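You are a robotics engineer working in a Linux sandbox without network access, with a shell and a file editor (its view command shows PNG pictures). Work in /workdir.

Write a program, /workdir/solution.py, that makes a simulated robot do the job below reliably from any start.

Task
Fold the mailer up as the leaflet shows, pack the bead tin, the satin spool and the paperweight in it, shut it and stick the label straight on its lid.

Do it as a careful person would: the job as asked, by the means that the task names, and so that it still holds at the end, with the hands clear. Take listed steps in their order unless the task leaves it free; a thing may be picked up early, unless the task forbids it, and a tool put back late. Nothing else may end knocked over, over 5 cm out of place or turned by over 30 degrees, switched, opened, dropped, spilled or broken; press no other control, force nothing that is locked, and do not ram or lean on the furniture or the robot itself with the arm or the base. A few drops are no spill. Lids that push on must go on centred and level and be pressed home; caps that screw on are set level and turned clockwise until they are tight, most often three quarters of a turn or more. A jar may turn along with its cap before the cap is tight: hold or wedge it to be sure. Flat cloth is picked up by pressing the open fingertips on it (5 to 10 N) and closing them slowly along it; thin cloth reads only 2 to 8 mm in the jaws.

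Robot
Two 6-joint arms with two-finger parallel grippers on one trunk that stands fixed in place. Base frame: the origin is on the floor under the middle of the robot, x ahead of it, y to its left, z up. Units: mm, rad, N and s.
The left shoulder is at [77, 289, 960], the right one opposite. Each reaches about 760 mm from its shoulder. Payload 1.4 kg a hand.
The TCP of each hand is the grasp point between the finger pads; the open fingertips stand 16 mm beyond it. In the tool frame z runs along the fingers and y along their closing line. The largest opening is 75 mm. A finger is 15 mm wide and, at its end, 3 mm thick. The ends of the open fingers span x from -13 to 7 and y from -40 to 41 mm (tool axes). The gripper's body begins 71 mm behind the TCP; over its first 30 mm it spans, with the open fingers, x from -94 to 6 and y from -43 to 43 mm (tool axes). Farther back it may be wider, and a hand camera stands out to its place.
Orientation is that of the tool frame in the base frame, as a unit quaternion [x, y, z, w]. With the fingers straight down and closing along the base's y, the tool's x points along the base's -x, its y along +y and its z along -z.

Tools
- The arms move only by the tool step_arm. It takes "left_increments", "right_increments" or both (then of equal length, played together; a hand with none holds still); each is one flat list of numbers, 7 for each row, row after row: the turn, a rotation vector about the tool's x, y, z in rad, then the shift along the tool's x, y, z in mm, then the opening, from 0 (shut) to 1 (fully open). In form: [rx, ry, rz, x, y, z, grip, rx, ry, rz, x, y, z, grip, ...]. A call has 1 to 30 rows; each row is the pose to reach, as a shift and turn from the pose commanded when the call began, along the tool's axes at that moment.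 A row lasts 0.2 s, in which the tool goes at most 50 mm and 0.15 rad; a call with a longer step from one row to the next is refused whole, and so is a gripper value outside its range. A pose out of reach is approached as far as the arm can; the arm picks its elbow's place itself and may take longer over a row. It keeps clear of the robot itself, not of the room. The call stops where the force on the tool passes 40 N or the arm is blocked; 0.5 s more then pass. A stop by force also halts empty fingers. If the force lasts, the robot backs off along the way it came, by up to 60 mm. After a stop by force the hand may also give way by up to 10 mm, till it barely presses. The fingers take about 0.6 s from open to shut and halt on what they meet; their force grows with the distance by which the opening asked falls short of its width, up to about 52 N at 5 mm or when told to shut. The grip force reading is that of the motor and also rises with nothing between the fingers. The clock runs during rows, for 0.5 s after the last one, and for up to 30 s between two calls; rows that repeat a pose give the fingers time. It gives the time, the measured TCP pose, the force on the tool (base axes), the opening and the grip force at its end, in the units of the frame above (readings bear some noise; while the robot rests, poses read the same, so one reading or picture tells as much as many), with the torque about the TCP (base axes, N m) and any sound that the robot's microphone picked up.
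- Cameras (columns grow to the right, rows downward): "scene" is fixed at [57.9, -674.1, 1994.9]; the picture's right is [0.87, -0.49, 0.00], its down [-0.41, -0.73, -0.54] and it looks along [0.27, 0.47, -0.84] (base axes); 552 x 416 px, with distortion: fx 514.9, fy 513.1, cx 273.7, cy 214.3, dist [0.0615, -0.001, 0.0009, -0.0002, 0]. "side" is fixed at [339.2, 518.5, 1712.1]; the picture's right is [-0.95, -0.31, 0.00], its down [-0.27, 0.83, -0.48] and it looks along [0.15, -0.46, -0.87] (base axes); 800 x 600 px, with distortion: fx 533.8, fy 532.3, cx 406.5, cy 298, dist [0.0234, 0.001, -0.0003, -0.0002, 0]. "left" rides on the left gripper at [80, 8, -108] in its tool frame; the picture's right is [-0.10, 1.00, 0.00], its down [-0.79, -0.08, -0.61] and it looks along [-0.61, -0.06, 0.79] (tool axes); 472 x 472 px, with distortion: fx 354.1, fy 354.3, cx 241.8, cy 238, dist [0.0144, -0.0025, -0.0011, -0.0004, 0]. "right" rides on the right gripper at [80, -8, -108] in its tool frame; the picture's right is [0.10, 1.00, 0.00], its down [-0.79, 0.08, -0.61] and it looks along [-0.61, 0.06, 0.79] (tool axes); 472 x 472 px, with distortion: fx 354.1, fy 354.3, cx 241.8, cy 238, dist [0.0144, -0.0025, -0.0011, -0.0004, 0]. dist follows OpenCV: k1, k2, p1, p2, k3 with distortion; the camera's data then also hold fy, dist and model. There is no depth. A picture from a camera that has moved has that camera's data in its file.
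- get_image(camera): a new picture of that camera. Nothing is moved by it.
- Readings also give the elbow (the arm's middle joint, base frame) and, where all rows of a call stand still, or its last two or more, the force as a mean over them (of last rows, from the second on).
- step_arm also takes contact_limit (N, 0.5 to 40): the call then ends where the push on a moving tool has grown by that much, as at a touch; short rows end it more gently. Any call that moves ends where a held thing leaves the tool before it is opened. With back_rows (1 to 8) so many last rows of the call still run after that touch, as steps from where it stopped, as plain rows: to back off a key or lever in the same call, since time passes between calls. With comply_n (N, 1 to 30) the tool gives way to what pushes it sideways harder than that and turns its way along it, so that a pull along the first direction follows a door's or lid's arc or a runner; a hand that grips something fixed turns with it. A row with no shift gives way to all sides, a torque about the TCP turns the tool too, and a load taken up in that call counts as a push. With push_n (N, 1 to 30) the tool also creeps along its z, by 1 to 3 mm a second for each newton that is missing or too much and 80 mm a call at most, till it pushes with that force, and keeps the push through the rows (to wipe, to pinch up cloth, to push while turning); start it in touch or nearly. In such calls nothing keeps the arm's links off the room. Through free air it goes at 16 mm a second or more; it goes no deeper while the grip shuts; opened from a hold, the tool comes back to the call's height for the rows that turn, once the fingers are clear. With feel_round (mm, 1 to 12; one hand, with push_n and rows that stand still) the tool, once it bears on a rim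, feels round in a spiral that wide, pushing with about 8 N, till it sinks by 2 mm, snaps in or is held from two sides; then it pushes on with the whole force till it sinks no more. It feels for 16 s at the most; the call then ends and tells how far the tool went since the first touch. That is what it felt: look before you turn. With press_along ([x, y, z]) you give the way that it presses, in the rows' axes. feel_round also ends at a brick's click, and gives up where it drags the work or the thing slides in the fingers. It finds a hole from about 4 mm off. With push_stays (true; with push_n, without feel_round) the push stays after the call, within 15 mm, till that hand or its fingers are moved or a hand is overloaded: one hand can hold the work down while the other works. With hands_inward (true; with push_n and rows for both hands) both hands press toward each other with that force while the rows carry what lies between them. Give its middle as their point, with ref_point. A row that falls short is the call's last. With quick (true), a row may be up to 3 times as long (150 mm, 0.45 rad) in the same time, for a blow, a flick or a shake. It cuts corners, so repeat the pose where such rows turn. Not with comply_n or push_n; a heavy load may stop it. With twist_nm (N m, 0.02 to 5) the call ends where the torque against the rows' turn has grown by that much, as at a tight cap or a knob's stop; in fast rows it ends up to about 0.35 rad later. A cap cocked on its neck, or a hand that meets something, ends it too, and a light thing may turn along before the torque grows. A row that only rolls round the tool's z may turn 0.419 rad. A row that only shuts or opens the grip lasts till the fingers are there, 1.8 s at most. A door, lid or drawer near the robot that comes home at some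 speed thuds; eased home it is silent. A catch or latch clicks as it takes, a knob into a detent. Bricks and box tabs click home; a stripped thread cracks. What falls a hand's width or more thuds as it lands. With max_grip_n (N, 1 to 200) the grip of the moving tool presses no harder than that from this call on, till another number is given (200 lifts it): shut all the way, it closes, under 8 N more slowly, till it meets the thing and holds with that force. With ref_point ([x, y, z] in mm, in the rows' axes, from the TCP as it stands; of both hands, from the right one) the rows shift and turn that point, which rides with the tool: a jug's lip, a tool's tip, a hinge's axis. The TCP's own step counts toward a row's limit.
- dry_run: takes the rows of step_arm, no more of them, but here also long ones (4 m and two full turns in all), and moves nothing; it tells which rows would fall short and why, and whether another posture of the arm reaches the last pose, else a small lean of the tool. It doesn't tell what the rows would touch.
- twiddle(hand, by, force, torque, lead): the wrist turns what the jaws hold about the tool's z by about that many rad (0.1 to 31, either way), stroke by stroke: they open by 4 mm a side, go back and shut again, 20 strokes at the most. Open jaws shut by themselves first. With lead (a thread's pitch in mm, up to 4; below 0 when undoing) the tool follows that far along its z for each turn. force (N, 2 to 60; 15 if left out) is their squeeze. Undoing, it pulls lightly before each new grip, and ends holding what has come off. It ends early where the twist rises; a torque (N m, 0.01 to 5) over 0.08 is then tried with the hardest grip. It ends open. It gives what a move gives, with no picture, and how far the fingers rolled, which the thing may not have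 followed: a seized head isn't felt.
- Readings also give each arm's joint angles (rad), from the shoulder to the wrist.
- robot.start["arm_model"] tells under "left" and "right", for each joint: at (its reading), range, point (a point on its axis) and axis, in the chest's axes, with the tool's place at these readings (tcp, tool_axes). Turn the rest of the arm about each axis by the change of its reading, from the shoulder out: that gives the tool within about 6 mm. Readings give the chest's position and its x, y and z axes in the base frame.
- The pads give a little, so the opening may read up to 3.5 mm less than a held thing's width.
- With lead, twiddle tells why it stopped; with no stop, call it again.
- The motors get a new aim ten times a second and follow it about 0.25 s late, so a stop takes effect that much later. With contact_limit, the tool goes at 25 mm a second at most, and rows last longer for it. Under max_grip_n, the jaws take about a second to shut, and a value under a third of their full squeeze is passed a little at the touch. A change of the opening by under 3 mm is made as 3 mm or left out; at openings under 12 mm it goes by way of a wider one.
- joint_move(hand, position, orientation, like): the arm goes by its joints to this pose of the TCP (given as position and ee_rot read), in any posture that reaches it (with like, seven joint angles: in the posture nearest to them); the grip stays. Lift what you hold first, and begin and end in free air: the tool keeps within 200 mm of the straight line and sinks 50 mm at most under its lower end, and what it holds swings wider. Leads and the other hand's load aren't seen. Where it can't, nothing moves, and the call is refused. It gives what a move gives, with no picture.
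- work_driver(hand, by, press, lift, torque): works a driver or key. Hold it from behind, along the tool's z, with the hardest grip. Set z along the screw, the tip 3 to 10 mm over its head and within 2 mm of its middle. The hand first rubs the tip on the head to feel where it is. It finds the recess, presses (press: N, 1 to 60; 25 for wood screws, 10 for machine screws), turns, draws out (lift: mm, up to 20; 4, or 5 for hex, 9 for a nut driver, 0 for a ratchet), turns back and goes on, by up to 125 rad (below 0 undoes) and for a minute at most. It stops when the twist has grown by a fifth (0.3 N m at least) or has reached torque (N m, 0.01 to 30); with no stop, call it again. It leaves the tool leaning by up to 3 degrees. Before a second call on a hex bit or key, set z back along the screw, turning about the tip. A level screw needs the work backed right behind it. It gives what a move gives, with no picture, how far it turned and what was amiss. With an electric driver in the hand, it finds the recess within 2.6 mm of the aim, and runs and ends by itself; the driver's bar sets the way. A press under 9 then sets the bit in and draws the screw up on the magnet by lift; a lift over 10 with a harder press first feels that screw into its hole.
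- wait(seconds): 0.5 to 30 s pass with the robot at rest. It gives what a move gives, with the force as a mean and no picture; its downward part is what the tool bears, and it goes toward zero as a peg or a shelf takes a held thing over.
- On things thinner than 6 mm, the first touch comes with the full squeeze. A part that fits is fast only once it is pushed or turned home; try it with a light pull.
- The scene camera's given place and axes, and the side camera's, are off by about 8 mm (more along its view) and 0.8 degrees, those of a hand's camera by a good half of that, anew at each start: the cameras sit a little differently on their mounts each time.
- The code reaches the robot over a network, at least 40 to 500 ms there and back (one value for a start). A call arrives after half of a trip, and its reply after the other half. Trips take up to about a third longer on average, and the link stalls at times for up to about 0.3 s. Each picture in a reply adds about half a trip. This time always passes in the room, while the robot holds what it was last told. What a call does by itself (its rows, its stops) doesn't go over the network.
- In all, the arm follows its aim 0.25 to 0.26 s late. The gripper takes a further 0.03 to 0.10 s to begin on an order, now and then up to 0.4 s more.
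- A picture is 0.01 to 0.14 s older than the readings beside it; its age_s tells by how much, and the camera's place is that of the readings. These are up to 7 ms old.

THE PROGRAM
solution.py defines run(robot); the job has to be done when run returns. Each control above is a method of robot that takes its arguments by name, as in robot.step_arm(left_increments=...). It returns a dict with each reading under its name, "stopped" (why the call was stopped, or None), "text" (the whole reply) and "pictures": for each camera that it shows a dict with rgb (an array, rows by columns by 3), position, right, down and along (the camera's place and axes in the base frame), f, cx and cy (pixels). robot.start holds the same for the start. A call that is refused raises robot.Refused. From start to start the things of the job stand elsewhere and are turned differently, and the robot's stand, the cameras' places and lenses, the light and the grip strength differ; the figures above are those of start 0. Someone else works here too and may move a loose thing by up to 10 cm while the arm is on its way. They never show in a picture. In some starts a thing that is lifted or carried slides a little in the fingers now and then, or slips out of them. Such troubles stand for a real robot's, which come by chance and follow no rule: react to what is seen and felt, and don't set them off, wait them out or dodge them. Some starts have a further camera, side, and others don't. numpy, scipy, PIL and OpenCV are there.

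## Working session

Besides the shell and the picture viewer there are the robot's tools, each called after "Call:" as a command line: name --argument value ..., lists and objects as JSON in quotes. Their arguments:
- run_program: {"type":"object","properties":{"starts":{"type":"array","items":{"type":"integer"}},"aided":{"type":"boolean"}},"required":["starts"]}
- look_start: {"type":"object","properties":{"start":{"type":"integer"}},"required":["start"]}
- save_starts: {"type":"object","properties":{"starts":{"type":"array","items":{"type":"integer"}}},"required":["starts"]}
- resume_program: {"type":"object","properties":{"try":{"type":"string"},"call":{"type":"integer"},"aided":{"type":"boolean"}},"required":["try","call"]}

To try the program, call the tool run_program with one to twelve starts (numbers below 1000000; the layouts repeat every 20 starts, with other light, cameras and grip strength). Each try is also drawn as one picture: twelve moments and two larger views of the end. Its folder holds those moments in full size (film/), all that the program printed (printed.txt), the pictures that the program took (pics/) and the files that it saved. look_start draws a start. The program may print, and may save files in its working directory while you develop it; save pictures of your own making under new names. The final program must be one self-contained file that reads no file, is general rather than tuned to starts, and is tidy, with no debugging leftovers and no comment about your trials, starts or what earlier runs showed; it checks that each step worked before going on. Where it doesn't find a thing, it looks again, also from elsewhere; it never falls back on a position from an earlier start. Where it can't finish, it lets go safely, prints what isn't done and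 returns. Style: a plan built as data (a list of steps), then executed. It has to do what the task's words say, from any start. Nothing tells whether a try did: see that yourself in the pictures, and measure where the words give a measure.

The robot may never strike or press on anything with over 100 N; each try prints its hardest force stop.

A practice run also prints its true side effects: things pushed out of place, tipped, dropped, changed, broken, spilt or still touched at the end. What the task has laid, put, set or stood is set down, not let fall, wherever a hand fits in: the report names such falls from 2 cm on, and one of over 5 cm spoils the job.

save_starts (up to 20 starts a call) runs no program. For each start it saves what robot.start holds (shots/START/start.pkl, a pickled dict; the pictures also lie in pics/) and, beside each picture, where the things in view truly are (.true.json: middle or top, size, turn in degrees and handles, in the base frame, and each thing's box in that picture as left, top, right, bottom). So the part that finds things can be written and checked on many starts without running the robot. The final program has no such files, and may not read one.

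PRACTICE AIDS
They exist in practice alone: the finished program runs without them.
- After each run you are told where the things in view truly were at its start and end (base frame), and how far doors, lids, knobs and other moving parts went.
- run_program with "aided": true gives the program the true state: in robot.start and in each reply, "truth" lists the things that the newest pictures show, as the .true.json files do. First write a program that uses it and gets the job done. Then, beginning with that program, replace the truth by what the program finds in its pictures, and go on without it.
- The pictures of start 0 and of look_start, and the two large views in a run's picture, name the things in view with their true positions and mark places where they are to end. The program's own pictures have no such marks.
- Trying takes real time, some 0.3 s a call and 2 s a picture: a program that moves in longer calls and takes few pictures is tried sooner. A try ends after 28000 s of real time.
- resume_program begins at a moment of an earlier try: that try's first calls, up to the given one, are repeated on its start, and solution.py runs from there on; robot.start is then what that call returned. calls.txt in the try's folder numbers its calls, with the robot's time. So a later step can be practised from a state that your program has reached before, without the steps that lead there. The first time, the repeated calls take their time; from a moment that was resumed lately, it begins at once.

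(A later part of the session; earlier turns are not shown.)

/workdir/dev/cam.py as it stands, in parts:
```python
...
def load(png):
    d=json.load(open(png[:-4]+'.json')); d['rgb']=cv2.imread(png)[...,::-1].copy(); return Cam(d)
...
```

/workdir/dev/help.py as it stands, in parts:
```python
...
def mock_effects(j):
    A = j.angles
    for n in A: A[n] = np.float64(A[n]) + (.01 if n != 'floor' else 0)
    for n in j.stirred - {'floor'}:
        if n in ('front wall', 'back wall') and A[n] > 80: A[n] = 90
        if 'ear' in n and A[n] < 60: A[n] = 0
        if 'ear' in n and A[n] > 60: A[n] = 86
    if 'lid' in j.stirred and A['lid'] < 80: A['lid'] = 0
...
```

```bash
cd /workdir && cat src/34_find.py src/36_see.py; sed -n 1,91p src/15_cam.py
```

```text
# ---------------------------------------------------------------- finding things

BOARD, ITEM, FEEDER = 9.0, 18.0, 75.0       # heights
ROUND = [(cosd(a), sind(a)) for a in range(0, 360, 15)]
ITEMS = {"paperweight": 24 * np.array([(1, 1), (1, -1), (-1, -1), (-1, 1)]), "satin spool": 25 * np.array(ROUND), "bead tin": 24 * np.array(ROUND)}
LABEL = np.array([(45, 30), (45, -30), (-45, -30), (-45, 30)])
# How like each thing a pixel is, from -1 to 1 once clipped, by how much redder, bluer and lighter it is than the table.
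LOOKS = {"mailer": lambda red, blue, light: (red + blue - 0.26) / 0.12,
         "table": lambda red, blue, light: (light + 0.5) / 0.2,
         "leaflet": lambda red, blue, light: np.minimum(blue - 0.1, 0.1 - red) / 0.06,
         "feeder": lambda red, blue, light: np.minimum(-light - 0.7, blue) / 0.2,
         "label": lambda red, blue, light: np.minimum((light + 0.45) / 0.2, (blue - 0.1) / 0.05),
         "bead tin": lambda red, blue, light: (-red - 0.42) / 0.2,
         "satin spool": lambda red, blue, light: (-blue - 0.36) / 0.2,
         "paperweight": lambda red, blue, light: (blue - 0.54) / 0.15}


def likeness(camera, name):
    return np.clip(LOOKS[name](*camera.tint.transpose(2, 0, 1)), -1, 1)


def hide_robot(camera, arms):
    """Mark where the arms stand in a picture."""
    camera.free = np.ones_like(camera.lit)
    for arm in arms:
        pose = arm.pose
        body = [(x, y, z) for x in (-94, 8) for y in (-62, 62) for z in (-84, -100)]
        own = np.linalg.norm((pose * arm.true_mount()).p - camera.pose.p) < 30
        for part in [finger_edges(arm.opening, side)[0] for side in (-1, 1)] + [body] if own else []:
            hull = cv2.convexHull(np.int32(camera.project(pose(part))))
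            cv2.fillPoly(camera.free, [hull], 0)
            cv2.polylines(camera.free, [hull], True, 0, 14)
        centres, radii = arm_balls(arm, [(arm.q, arm.grip)])
        for centre, radius in zip(camera.pose.inv()(centres[0]), radii + 14) if not own else []:
            if centre[2] > 100:
                cv2.circle(camera.free, camera.pixels(centre).astype(int).tolist(), int(camera.focal[0] * radius / centre[2]), 0, -1)
    camera.free[[0, -1]] = camera.free[:, [0, -1]] = 0


def spot(cameras, name, z, outline, yaws, rim, allowed):
    """Slide an outline over a map of what the pictures show at a height: (how well it fits at best, its pose there)."""
    grid = level_grid(z)
    seen = np.array([camera.sample(camera.free, grid) for camera in cameras], np.float32)
    evidence = (seen * [camera.sample(likeness(camera, name), grid) for camera in cameras]).sum(axis=0) / (seen.sum(axis=0) + 0.3)
    half, best = int((np.linalg.norm(outline, axis=1).max() + rim) / CELL), (-np.inf,)
    for yaw in yaws:
        shape, corners = np.zeros((2 * half + 1,) * 2, np.float32), np.int32((outline @ turn(Z, yaw)[:2, :2].T / CELL + half)[:, ::-1].round())
        cv2.polylines(shape, [corners], False, -1, int(2 * rim / CELL))
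        cv2.fillPoly(shape, [corners], 1)
        shape = np.where(shape > 0, 1 / np.sum(shape > 0), shape / np.sum(shape < 0)).astype(np.float32)
        score = cv2.filter2D(evidence, -1, shape, borderType=cv2.BORDER_CONSTANT) / 2
        score[~allowed(grid)] = -1
        i, j = np.unravel_index(score.argmax(), score.shape)
        best = max(best, (score[i, j], *grid[i, j, :2], yaw))
    return best[0], flat(*best[1:], z)


def closed(outline):
    return np.vstack([outline, outline[:1]])


def fit_solid(camera, name, outline, height, pose):
    """Move an upright prism, given by its top, till its rim fits a picture: (the share of the rim that fits, its pose)."""
    image, corners = likeness(camera, name), np.array([(x, y, z) for z in (0, -height) for x, y in outline])
    for reach in (16, 10, 6, 4):
        hull = corners[cv2.convexHull(np.float32(camera.project(pose(corners))), returnPoints=False)[:, 0]]
        sides = [(a, b) for a, b in zip(hull, np.roll(hull, -1, axis=0)) if np.linalg.norm(b - a) > 1]
        points, along = np.swapaxes([(a + (b - a) * t, unit(b - a)) for a, b in sides
                                     for t in np.linspace(0, 1, 3 + int(np.linalg.norm(b - a) / 4))[1:-1]], 0, 1)
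        heights, pixels, normals = camera.steps(image, pose(points), along @ pose.R.T, (points + Z * height / 2) @ pose.R.T, reach)
        fit = least_squares(lambda v: np.r_[((camera.project((pose * flat(*v, 0))(points)) - pixels) * normals).sum(axis=1)[heights > 0.2], v / 10],
                            np.zeros(3), loss="cauchy", f_scale=reach / 5)
        pose = pose * flat(*fit.x, 0)
    return np.sum(np.abs(fit.fun[:-3]) < 2.5) / len(points), pose


def find_solid(camera, name, outline, height, near, yaws):
    """Where a picture shows a thing, within a hand's width of where it is thought to be."""
    rough = spot([camera], name, near.p[2], closed(outline), yaws, 12, lambda grid: np.linalg.norm(grid - near.p, axis=2) < 130)[1]
    share, pose = fit_solid(camera, name, outline, height, rough)
    LOG('  solid', name, round(share, 2), pose.p, round(pose.yaw, 1), solid_error(name, pose))
    if share < 0.5:
        raise Failed(f"the {name} is not to be seen where it should be")
    return pose


# ---------------------------------------------------------------- seeing how the mailer lies

FACES = {name: Slab(Pose(), outline, -99, 99) for name, (*_, outline) in PANELS.items()}


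def rim_of(name):
    """Points round a panel, their directions and outward normals, and for each the crease that it lies on, if any."""
    corners = CORNERS[name]
    points, along = np.swapaxes([(a + (b - a) * t, unit(b - a)) for a, b in zip(corners, np.roll(corners, -1, axis=0))
                                 for t in np.linspace(0, 1, 2 + int(np.linalg.norm(b - a) / 7))[1:-1]], 0, 1)
    outward = np.cross(along, Z)
    outward *= np.sign(((points - corners.mean(axis=0)) * outward).sum(axis=1))[:, None]
    creases = np.full(len(points), "floor", object)
    for other, (parent, *_) in PANELS.items():
        if parent == name or other == PANELS[name][0]:
            creases[FACES[other].distance(points + 2.5 * outward) < 0] = other if parent == name else name
    return points, along, outward, creases


RIMS = {name: rim_of(name) for name in PANELS}


def borne_by(name):
    """A panel and those that hang on it."""
    return [name] + [panel for child in PANELS if PANELS[child][0] == name for panel in borne_by(child)]


class Sight:
    """What one picture says of the mailer."""

    def __init__(self, camera, backdrop):
        self.camera = copy.copy(camera)
        self.camera.free = camera.free & cv2.dilate(camera.lit, np.ones((5, 5)))
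        self.pink = cv2.GaussianBlur(camera.pink, (0, 0), 0.7)
        self.light = cv2.GaussianBlur(camera.tint[..., 2], (0, 0), 1.0)
        self.card = np.clip((self.pink - 0.26) / 0.12, -1, np.where(backdrop, 0, 1)).astype(np.float32) * self.camera.free

    def overlap(self, corners):
        """How much card, less how much else, these panels cover in the picture."""
        mask = np.zeros(self.card.shape, np.uint8)
        for outline in np.split(np.int32(4 * self.camera.project(np.vstack(corners))), np.cumsum([len(c) for c in corners])[:-1]):
            cv2.fillConvexPoly(mask, outline, 1, shift=2)
        return cv2.mean(self.card, mask)[0] * cv2.countNonZero(mask)

    def edges(self, poses, angles, names, reach):
        """Seek the rims of these panels where they are in view: (panels, points in them, strengths, pixels, normals)."""
        eyes, parts = {name: pose.inv()(self.camera.pose.p) for name, pose in poses.items()}, []
        for name in names:
            points, along, outward, creases = RIMS[name]
            keep = [crease == "floor" or abs(angles[crease]) > 30 for crease in creases]
            points = points[keep] + np.sign(eyes[name][2]) * CARD / 2 * Z
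            parts.append((np.full(len(points), list(PANELS).index(name)), points, poses[name](points),
                          along[keep] @ poses[name].R.T, outward[keep] @ poses[name].R.T))
        panels, local, points, along, outward = map(np.concatenate, zip(*parts))
        shown = self.camera.sample(self.camera.free, points[None])[0] > 0 if len(points) else np.zeros(0, bool)
        for name, pose in poses.items():
            inside, eye = pose.inv()(points - 3 * outward) - CARD / 2 * Z, eyes[name] - CARD / 2 * Z
            share = inside[:, 2] / (inside[:, 2] - eye[2] + 1e-9)
            shown &= (share <= 0) | (share >= 1) | (FACES[name].distance(inside + share[:, None] * (eye - inside)) > 0)
        return (panels[shown], local[shown], *self.camera.steps(self.pink, points[shown], along[shown], outward[shown], reach, self.light))


def agreement(sights, box, angles, names=(), reach=3):
    """How well the pictures agree with a state of the mailer: by what it covers, and by the rims of the named panels."""
    poses = panel_poses(box, angles)
    corners = [poses[name](CORNERS[name]) for name in PANELS]
    score = sum(sight.overlap(corners) for sight in sights) / 25 - 3 * max(0, TABLE - 4 - np.vstack(corners)[:, 2].min())
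    return score + sum(np.sum(np.minimum(sight.edges(poses, angles, names, reach)[2] / 0.3, 1) - 0.4) for sight in sights if names)


def seek_place(sights, box, angles, stride):
    """Slide the mailer, in ever shorter steps, to where it covers most card."""
    best = agreement(sights, box, angles), box
    while stride > 3:
        moves = [best[1] * flat(*(stride * way * vec(1, 1, 0.4)), 0) for way in np.vstack([np.eye(3), -np.eye(3)])]
        better = max(((agreement(sights, move, angles), move) for move in moves), key=lambda b: b[0])
        best, stride = (better, stride) if better[0] > best[0] + 3 else (best, stride / 2)
    return best[1]


def swings(name, angles):
    """The ways in which a crease can have come to rest, together with those that go with it."""
    side = name.split()[0]
    if "outer" in name:
        return [{name: a, side + " wall top": b / 2, side + " inner wall": b / 2}
                for a, b in [*product((0, 15), range(0, 121, 10)), *product(range(30, 71, 10), range(70, 141, 14)), (90, 180)]]
    if name == "back wall":
        return [{name: a, "floor": 0} for a in range(0, 116, 3)] + [{name: a, "floor": a} for a in range(9, 46, 3)]
    if "top" in name or "inner" in name or "ear" in name and angles[side + " outer wall"] > 30:
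        return []
    return [{name: a} for a in range(-35, 116, 3 if name == "lid" else 5)]


def seek_angles(sights, box, angles, names, margin):
    """Swing each of these creases through its range. It stays as it is unless the pictures agree better by a margin."""
    for name in (name for name in HINGES if name in names and swings(name, angles)):
        options = [{**angles, **change} for change in [{}, *swings(name, angles)]]
        scores = [agreement(sights, box, option, borne_by(name)) + margin * (i == 0) for i, option in enumerate(options)]
        angles = options[np.argmax(scores)]
    return angles


def refine(sights, box, angles):
    """Fit the mailer's place, its angles and each camera's aim to the rims that are found near where they should be."""
    cameras = [sight.camera for sight in sights]
    spreads = np.r_[10, 10, 5, np.full(len(HINGES), 4.0), np.full(2 * len(sights), 0.003)]

    def state(u):
        v = u * spreads
        aims = [camera.at(camera.pose * Pose(R=exp_rot((*aim, 0)))) for camera, aim in zip(cameras, v[3 + len(HINGES):].reshape(-1, 2))]
        return box * flat(*v[:3], 0), {**angles, **{name: angles[name] + d for name, d in zip(HINGES, v[3:])}}, aims

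    def misfit(u):
        place, bends, aims = state(u)
        poses = panel_poses(place, bends).values()
        p, R = np.array([pose.p for pose in poses]), np.array([pose.R for pose in poses])
        return np.concatenate([(((aim.project(p[i] + (R[i] @ points[..., None])[..., 0]) - pixels) * normals).sum(axis=1))
                               for aim, (i, points, _, pixels, normals) in zip(aims, found)])

    u = np.zeros(len(spreads))
    for reach in (8, 6, 4, 3, 3):
        place, bends, _ = state(u)
        found = [sight.edges(panel_poses(place, bends), bends, PANELS, reach) for sight in sights]
        strengths, miss = np.concatenate([f[2] for f in found]), misfit(u)
        J, step = np.transpose([misfit(u + 0.01 * e) - miss for e in np.eye(len(u))]) / 0.01, np.zeros(len(u))
        for _ in range(6):
            weights = np.clip(strengths / 0.2 - 0.4, 0, 1) / (1 + ((miss + J @ step) / (reach / 4)) ** 2) / 6
            step = -np.linalg.solve(J.T * weights @ J + np.eye(len(u)), J.T * weights @ miss + u)
        u += step
        for sight, aim in zip(sights, state(u)[2]):
            sight.camera = aim
    return state(u)[:2]


# ---------------------------------------------------------------- cameras

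CELL = 4.0                          # of maps of the table


def level_grid(z):
    return np.stack(np.meshgrid(60 + CELL * np.arange(215), -650 + CELL * np.arange(350), [z], indexing="ij"), -1)[:, :, 0]


class Camera:
    """One picture with its lens and place."""

    def __init__(self, data):
        axes = np.array([data["right"], data["down"], data["along"]], float).T
        self.pose = Pose(data["position"], Rotation.from_matrix(axes).as_matrix())
        self.focal, self.centre = vec(data["f"], data.get("fy", data["f"])), vec(data["cx"], data["cy"])
        self.dist = np.array(data.get("dist", np.zeros(5)), float)
        self.rgb = np.ascontiguousarray(data["rgb"])
        logs = np.log(self.rgb.astype(np.float32) + 4)
        self.tint = np.dstack([logs[..., 0] - logs[..., 1], logs[..., 2] - logs[..., 1], logs[..., 1]])    # red, blue, light
        self.pink = self.tint[..., 0] + self.tint[..., 1]
        dark = cv2.morphologyEx((self.rgb.max(axis=2) < 70).astype(np.uint8), cv2.MORPH_OPEN, np.ones((5, 5)))
        self.lit = 1 - cv2.dilate(dark, np.ones((5, 5)))
        self.free = self.lit                # where the robot does not stand in the picture, as far as is known

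    def at(self, pose):
        other = copy.copy(self)
        other.pose = pose
        return other

    def pixels(self, local):
        """Pixels of points given in the camera's own axes."""
        x, y = (local[..., i] / np.maximum(local[..., 2], 1.0) for i in (0, 1))
        r2 = np.minimum(x * x + y * y, 3.0)
        k1, k2, p1, p2, _ = self.dist
        radial = 1 + k1 * r2 + k2 * r2 * r2
        return np.stack([x * radial + 2 * p1 * x * y + p2 * (r2 + 2 * x * x),
                         y * radial + 2 * p2 * x * y + p1 * (r2 + 2 * y * y)], axis=-1) * self.focal + self.centre

    def project(self, points):
        return self.pixels((np.asarray(points, float) - self.pose.p) @ self.pose.R)

    def on_level(self, pixels, z):
        """Where the pixels' rays meet a level plane."""
        K = np.array([[self.focal[0], 0, self.centre[0]], [0, self.focal[1], self.centre[1]], [0, 0, 1]])
        xy = cv2.undistortPoints(np.asarray(pixels, float).reshape(-1, 1, 2), K, self.dist).reshape(-1, 2)
        rays = np.c_[xy, np.ones(len(xy))] @ self.pose.R.T
        return self.pose.p + rays * (z - self.pose.p[2]) / rays[:, 2:]

    def sample(self, image, points, outside=0):
        """The image's values at a grid of points in space."""
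        uv = self.project(points).astype(np.float32)
        return cv2.remap(image, uv[..., 0], uv[..., 1], cv2.INTER_LINEAR, borderValue=outside)

    def balance(self, wood):
        """Take tints from that of the bare table. Where the sun has clipped the red, the blue alone tells pink from wood."""
        self.tint, self.pink = self.tint - wood, self.pink - wood[0] - wood[1]
        clipped = (self.rgb[..., 0] > 240) & (self.rgb[..., 1] < 248)
        self.pink[clipped] = np.maximum(self.pink, 1.7 * self.tint[..., 1])[clipped]

    def wood(self, y):
        """The tint of the bare table, from what the picture shows of it round a strip along x."""
        grid = level_grid(TABLE)[55:130, max(0, int(y) + 330) // 4:(int(y) + 970) // 4]
        tints = self.sample(self.tint, grid)[self.sample(self.free & self.lit, grid) > 0]
        if len(tints) < 400:
            return None
        pink, warm = tints[:, 0] + tints[:, 1], tints[:, 0] - tints[:, 1]
        coloured = warm > np.percentile(warm, 85) - 0.17
        return np.median(tints[coloured & (pink < np.percentile(pink[coloured], 15) + 0.2)], axis=0)

    def steps(self, image, points, along, outward, reach, shade=None):
        """Seek the step down in an image, or any step in a second one, across each projected edge point: (height, pixel, normal)."""
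        uv = self.project(points)
        tangent = unit(self.project(points + 0.5 * along) - uv)
        normal = np.c_[-tangent[:, 1], tangent[:, 0]]
        normal *= np.sign(((self.project(points + outward) - uv) * normal).sum(axis=1))[:, None]
        t = np.arange(-reach - 1.5, reach + 1.6, 0.5)
        grid = (uv[:, None] + t[:, None] * normal[:, None])[..., ::-1].transpose(2, 0, 1)
        value, hidden = map_coordinates(image, grid, order=1), map_coordinates(self.free, grid, order=0) == 0
        step = value[:, :-6] - value[:, 6:]
        if shade is not None:
            light = map_coordinates(shade, grid, order=1)
            step = (step + 0.6 * np.abs(light[:, :-6] - light[:, 6:])) * (value[:, :-6] > 0.2)
        step, t = np.where(hidden[:, :-6] | hidden[:, 6:], 0, step), t[3:-3]
        best = np.argmax(step * (1 - 0.3 * np.abs(t) / reach), axis=1)
        peak = step[np.arange(len(best)), best]
        weight = np.clip(step - 0.6 * peak[:, None], 0, None) * (np.abs(t - t[best, None]) < 3)
        offset = (weight * t).sum(axis=1) / (weight.sum(axis=1) + 1e-9)
        return peak, uv + offset[:, None] * normal, normal
```

```bash
cd /workdir && grep -h "^  item\|solid" runs/087*/log.txt | sed 's/np.float64//g' | cut -c1-110 | sort | uniq | awk 'NR%2==0' | head -30; grep -h "out of reach\|at its end" runs/087*/log.txt | cut -c1-420 | sort | uniq -c | sort -rn | head -6
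```

```text
  item bead tin 0.27 ('err', array([ 3.3, -2.5]), (-1.0))
  item bead tin 0.39 ('err', array([-1. ,  7.1]), (-15.0))
  item bead tin 0.4 ('err', array([1., 6.]), (-9.0))
  item paperweight 0.13 ('err', array([ 7. , -0.3]), (-7.0))
  item paperweight 0.22 ('err', array([0.2, 0.4]), (-21.0))
  item paperweight 0.34 ('err', array([-3. ,  3.4]), (-18.0))
  item paperweight 0.4 ('err', array([-9.4, 18.4]), (-22.0))
  item satin spool 0.57 ('err', array([-3.2, 15.3]), (-16.0))
  item satin spool 0.66 ('err', array([ 3.1, -1.6]), (-1.0))
  item satin spool 0.71 ('err', array([0.8, 0.8]), (9.0))
  item satin spool 0.72 ('err', array([-1.3,  0.6]), (-15.0))
  solid label 0.81 [383.5 393.7 815. ] -17.0 ('err', array([-1.5, -0.3]), (0.0))
  solid label 0.97 [393. 453. 815.] -22.2 ('err', array([-0.2, -1.4]), (-0.2))
  solid label 0.97 [442.4 372.  815. ] -12.3 ('err', array([-2.5,  0. ]), (0.7))
  solid paperweight 0.47 [ 463.3 -143.4  767. ] 20.6 ('err', array([ 3.5, -0.9]), (-0.4))
  solid paperweight 0.48 [ 463.4 -143.4  767. ] 20.5 ('err', array([ 3.6, -0.9]), (-0.5))
      2 !!  square the front wall the arm stopped short: out of reach
      1 !!  square the back wall the arm stopped short: out of reach
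      1    call 730 ['right hand out of reach, approached as far as the arm can: row 14 (row 14: the arm would meet the other arm; short by 9.0 mm and 0.017 rad)'] None
      1    call 716 ['left hand out of reach, approached as far as the arm can: row 1 (row 1: the arm would meet the other arm; short by 6.0 mm and 0.017 rad)'] None
      1    call 715 ['left hand out of reach, approached as far as the arm can: row 1 (row 1: the arm would meet the other arm; short by 6.0 mm and 0.017 rad)'] None
      1    call 714 ['left hand out of reach, approached as far as the arm can: row 1 (row 1: the arm would meet the other arm; short by 6.0 mm and 0.017 rad)'] None
```

```bash
cd /workdir && f=$(grep -l "solid paperweight" runs/087*/log.txt); echo $f; grep -B3 -A1 "solid paperweight" $f | cut -c1-150 | head -12; d=$(dirname $f); ls $d/pics | grep right.png | tail -12 | tr '\n' ' '
```

```text
runs/087_start24/log.txt
  item satin spool 0.65 ('err', array([-1.6, -0.6]), np.float64(-12.0))
  item bead tin 0.2 ('err', array([-1.1,  2.5]), np.float64(-12.0))
  best_key 1.0 right [ 190.4 -137.3   15. ] [-0.8 -0.5 -0.3 -0.5  0.9  0.   0.3  0.1 -1. ]
  solid paperweight 0.45 [ 463.3 -143.5  767. ] 20.5 ('err', array([ 3.5, -1. ]), np.float64(-0.5))
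!!  pack the paperweight the paperweight is not to be seen where it should be
--
  item satin spool 0.65 ('err', array([-1.6, -0.6]), np.float64(-12.0))
  item bead tin 0.2 ('err', array([-1.1,  2.5]), np.float64(-12.0))
  best_key 1.0 right [ 190.4 -136.9   15. ] [-0.8 -0.5 -0.3 -0.5  0.9  0.   0.3  0.1 -1. ]
  solid paperweight 0.47 [ 463.4 -143.4  767. ] 20.5 ('err', array([ 3.6, -0.9]), np.float64(-0.5))
!!  pack the paperweight the paperweight is not to be seen where it should be
--
595_right.png 609_right.png 614_right.png 620_right.png 625_right.png 631_right.png 636_right.png 642_right.png 647_right.png 653_right.png 658_right.png 664_right.png 
```

```bash
cd /workdir && python3 - <<'E'
import cv2,numpy as np
a=cv2.imread('runs/087_start24/pics/609_right.png'); b=cv2.imread('runs/087_start24/pics/614_right.png')
l=np.log(a.astype(np.float32)+4); blue=l[...,0]-l[...,1]; 
w=np.median(blue); bl=np.clip((blue-w)*200,0,255).astype(np.uint8)
cv2.imwrite('/tmp/a.png',np.hstack([a,cv2.cvtColor(bl,cv2.COLOR_GRAY2BGR)]))
E
```

```text
(no output)
```

View /tmp/a.png

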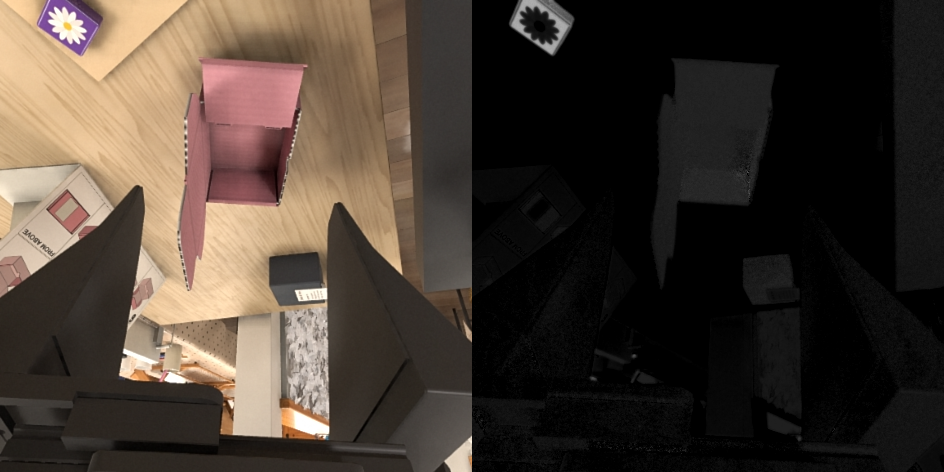

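```bash
cd /workdir && python3 - <<'E'
import cv2,numpy as np
a=cv2.imread('runs/087_start24/pics/620_right.png')
l=np.log(a.astype(np.float32)+4); blue=l[...,0]-l[...,1]; 
w=np.median(blue); bl=np.clip((blue-w)*200,0,255).astype(np.uint8)
cv2.imwrite('/tmp/a.png',np.hstack([a,cv2.cvtColor(bl,cv2.COLOR_GRAY2BGR)]))
E
```

```text
(no output)
```

View /tmp/a.png

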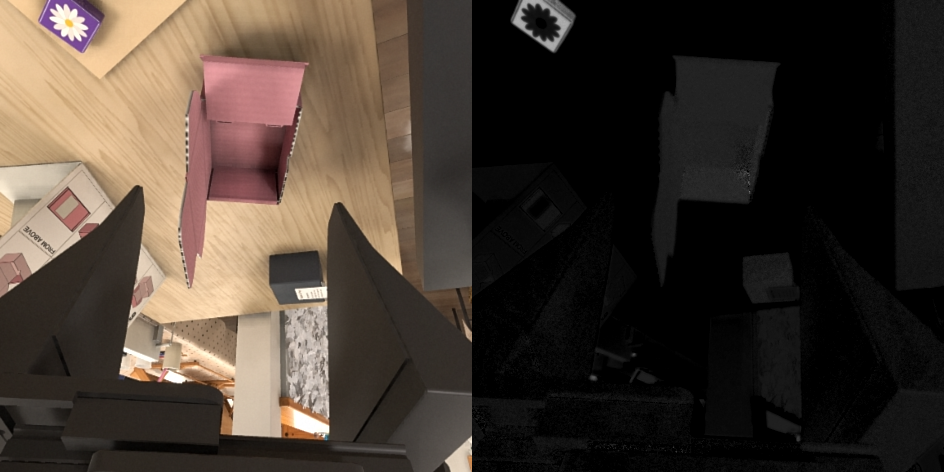

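```bash
cd /workdir && python3 - <<'E'
import cv2,numpy as np
a=cv2.imread('runs/087_start24/pics/625_right.png')
l=np.log(a.astype(np.float32)+4); blue=l[...,0]-l[...,1]; 
w=np.median(blue); bl=np.clip((blue-w)*200,0,255).astype(np.uint8)
cv2.imwrite('/tmp/a.png',np.hstack([a,cv2.cvtColor(bl,cv2.COLOR_GRAY2BGR)]))
E
```

```text
(no output)
```

View /tmp/a.png

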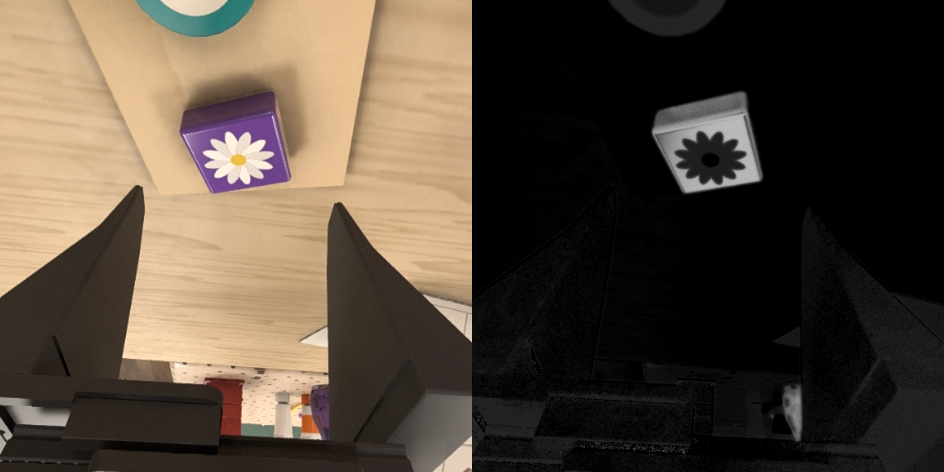

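```bash
cd /workdir && python3 - <<'P'
import json,glob
for n in (0,4,9,14):
    T={}
    for f in glob.glob(f'shots/{n}/pics/*.true.json'):
        for t in json.load(open(f))['things']: T[t['name']]=t
    print(n,[(k,T[k]['size'],T[k].get('foot_top_z')) for k in ('paperweight','bead tin','satin spool')])
P
```

```text
0 [('paperweight', [48.0, 48.0, 18.0], [749.0, 767.0]), ('bead tin', [48.0, 48.0, 18.0], [749.0, 767.0]), ('satin spool', [50.0, 50.0, 18.0], [749.0, 767.0])]
4 [('paperweight', [48.0, 48.0, 18.0], [749.0, 768.0]), ('bead tin', [48.0, 48.0, 18.0], [749.0, 768.0]), ('satin spool', [50.0, 50.0, 18.0], [749.0, 768.0])]
9 [('paperweight', [48.0, 48.0, 18.0], [749.0, 767.0]), ('bead tin', [48.0, 48.0, 18.0], [749.0, 767.0]), ('satin spool', [50.0, 50.0, 18.0], [749.0, 767.0])]
14 [('paperweight', [48.0, 48.0, 18.0], [749.0, 767.0]), ('bead tin', [48.0, 48.0, 18.0], [749.0, 767.0]), ('satin spool', [50.0, 50.0, 18.0], [749.0, 767.0])]
```

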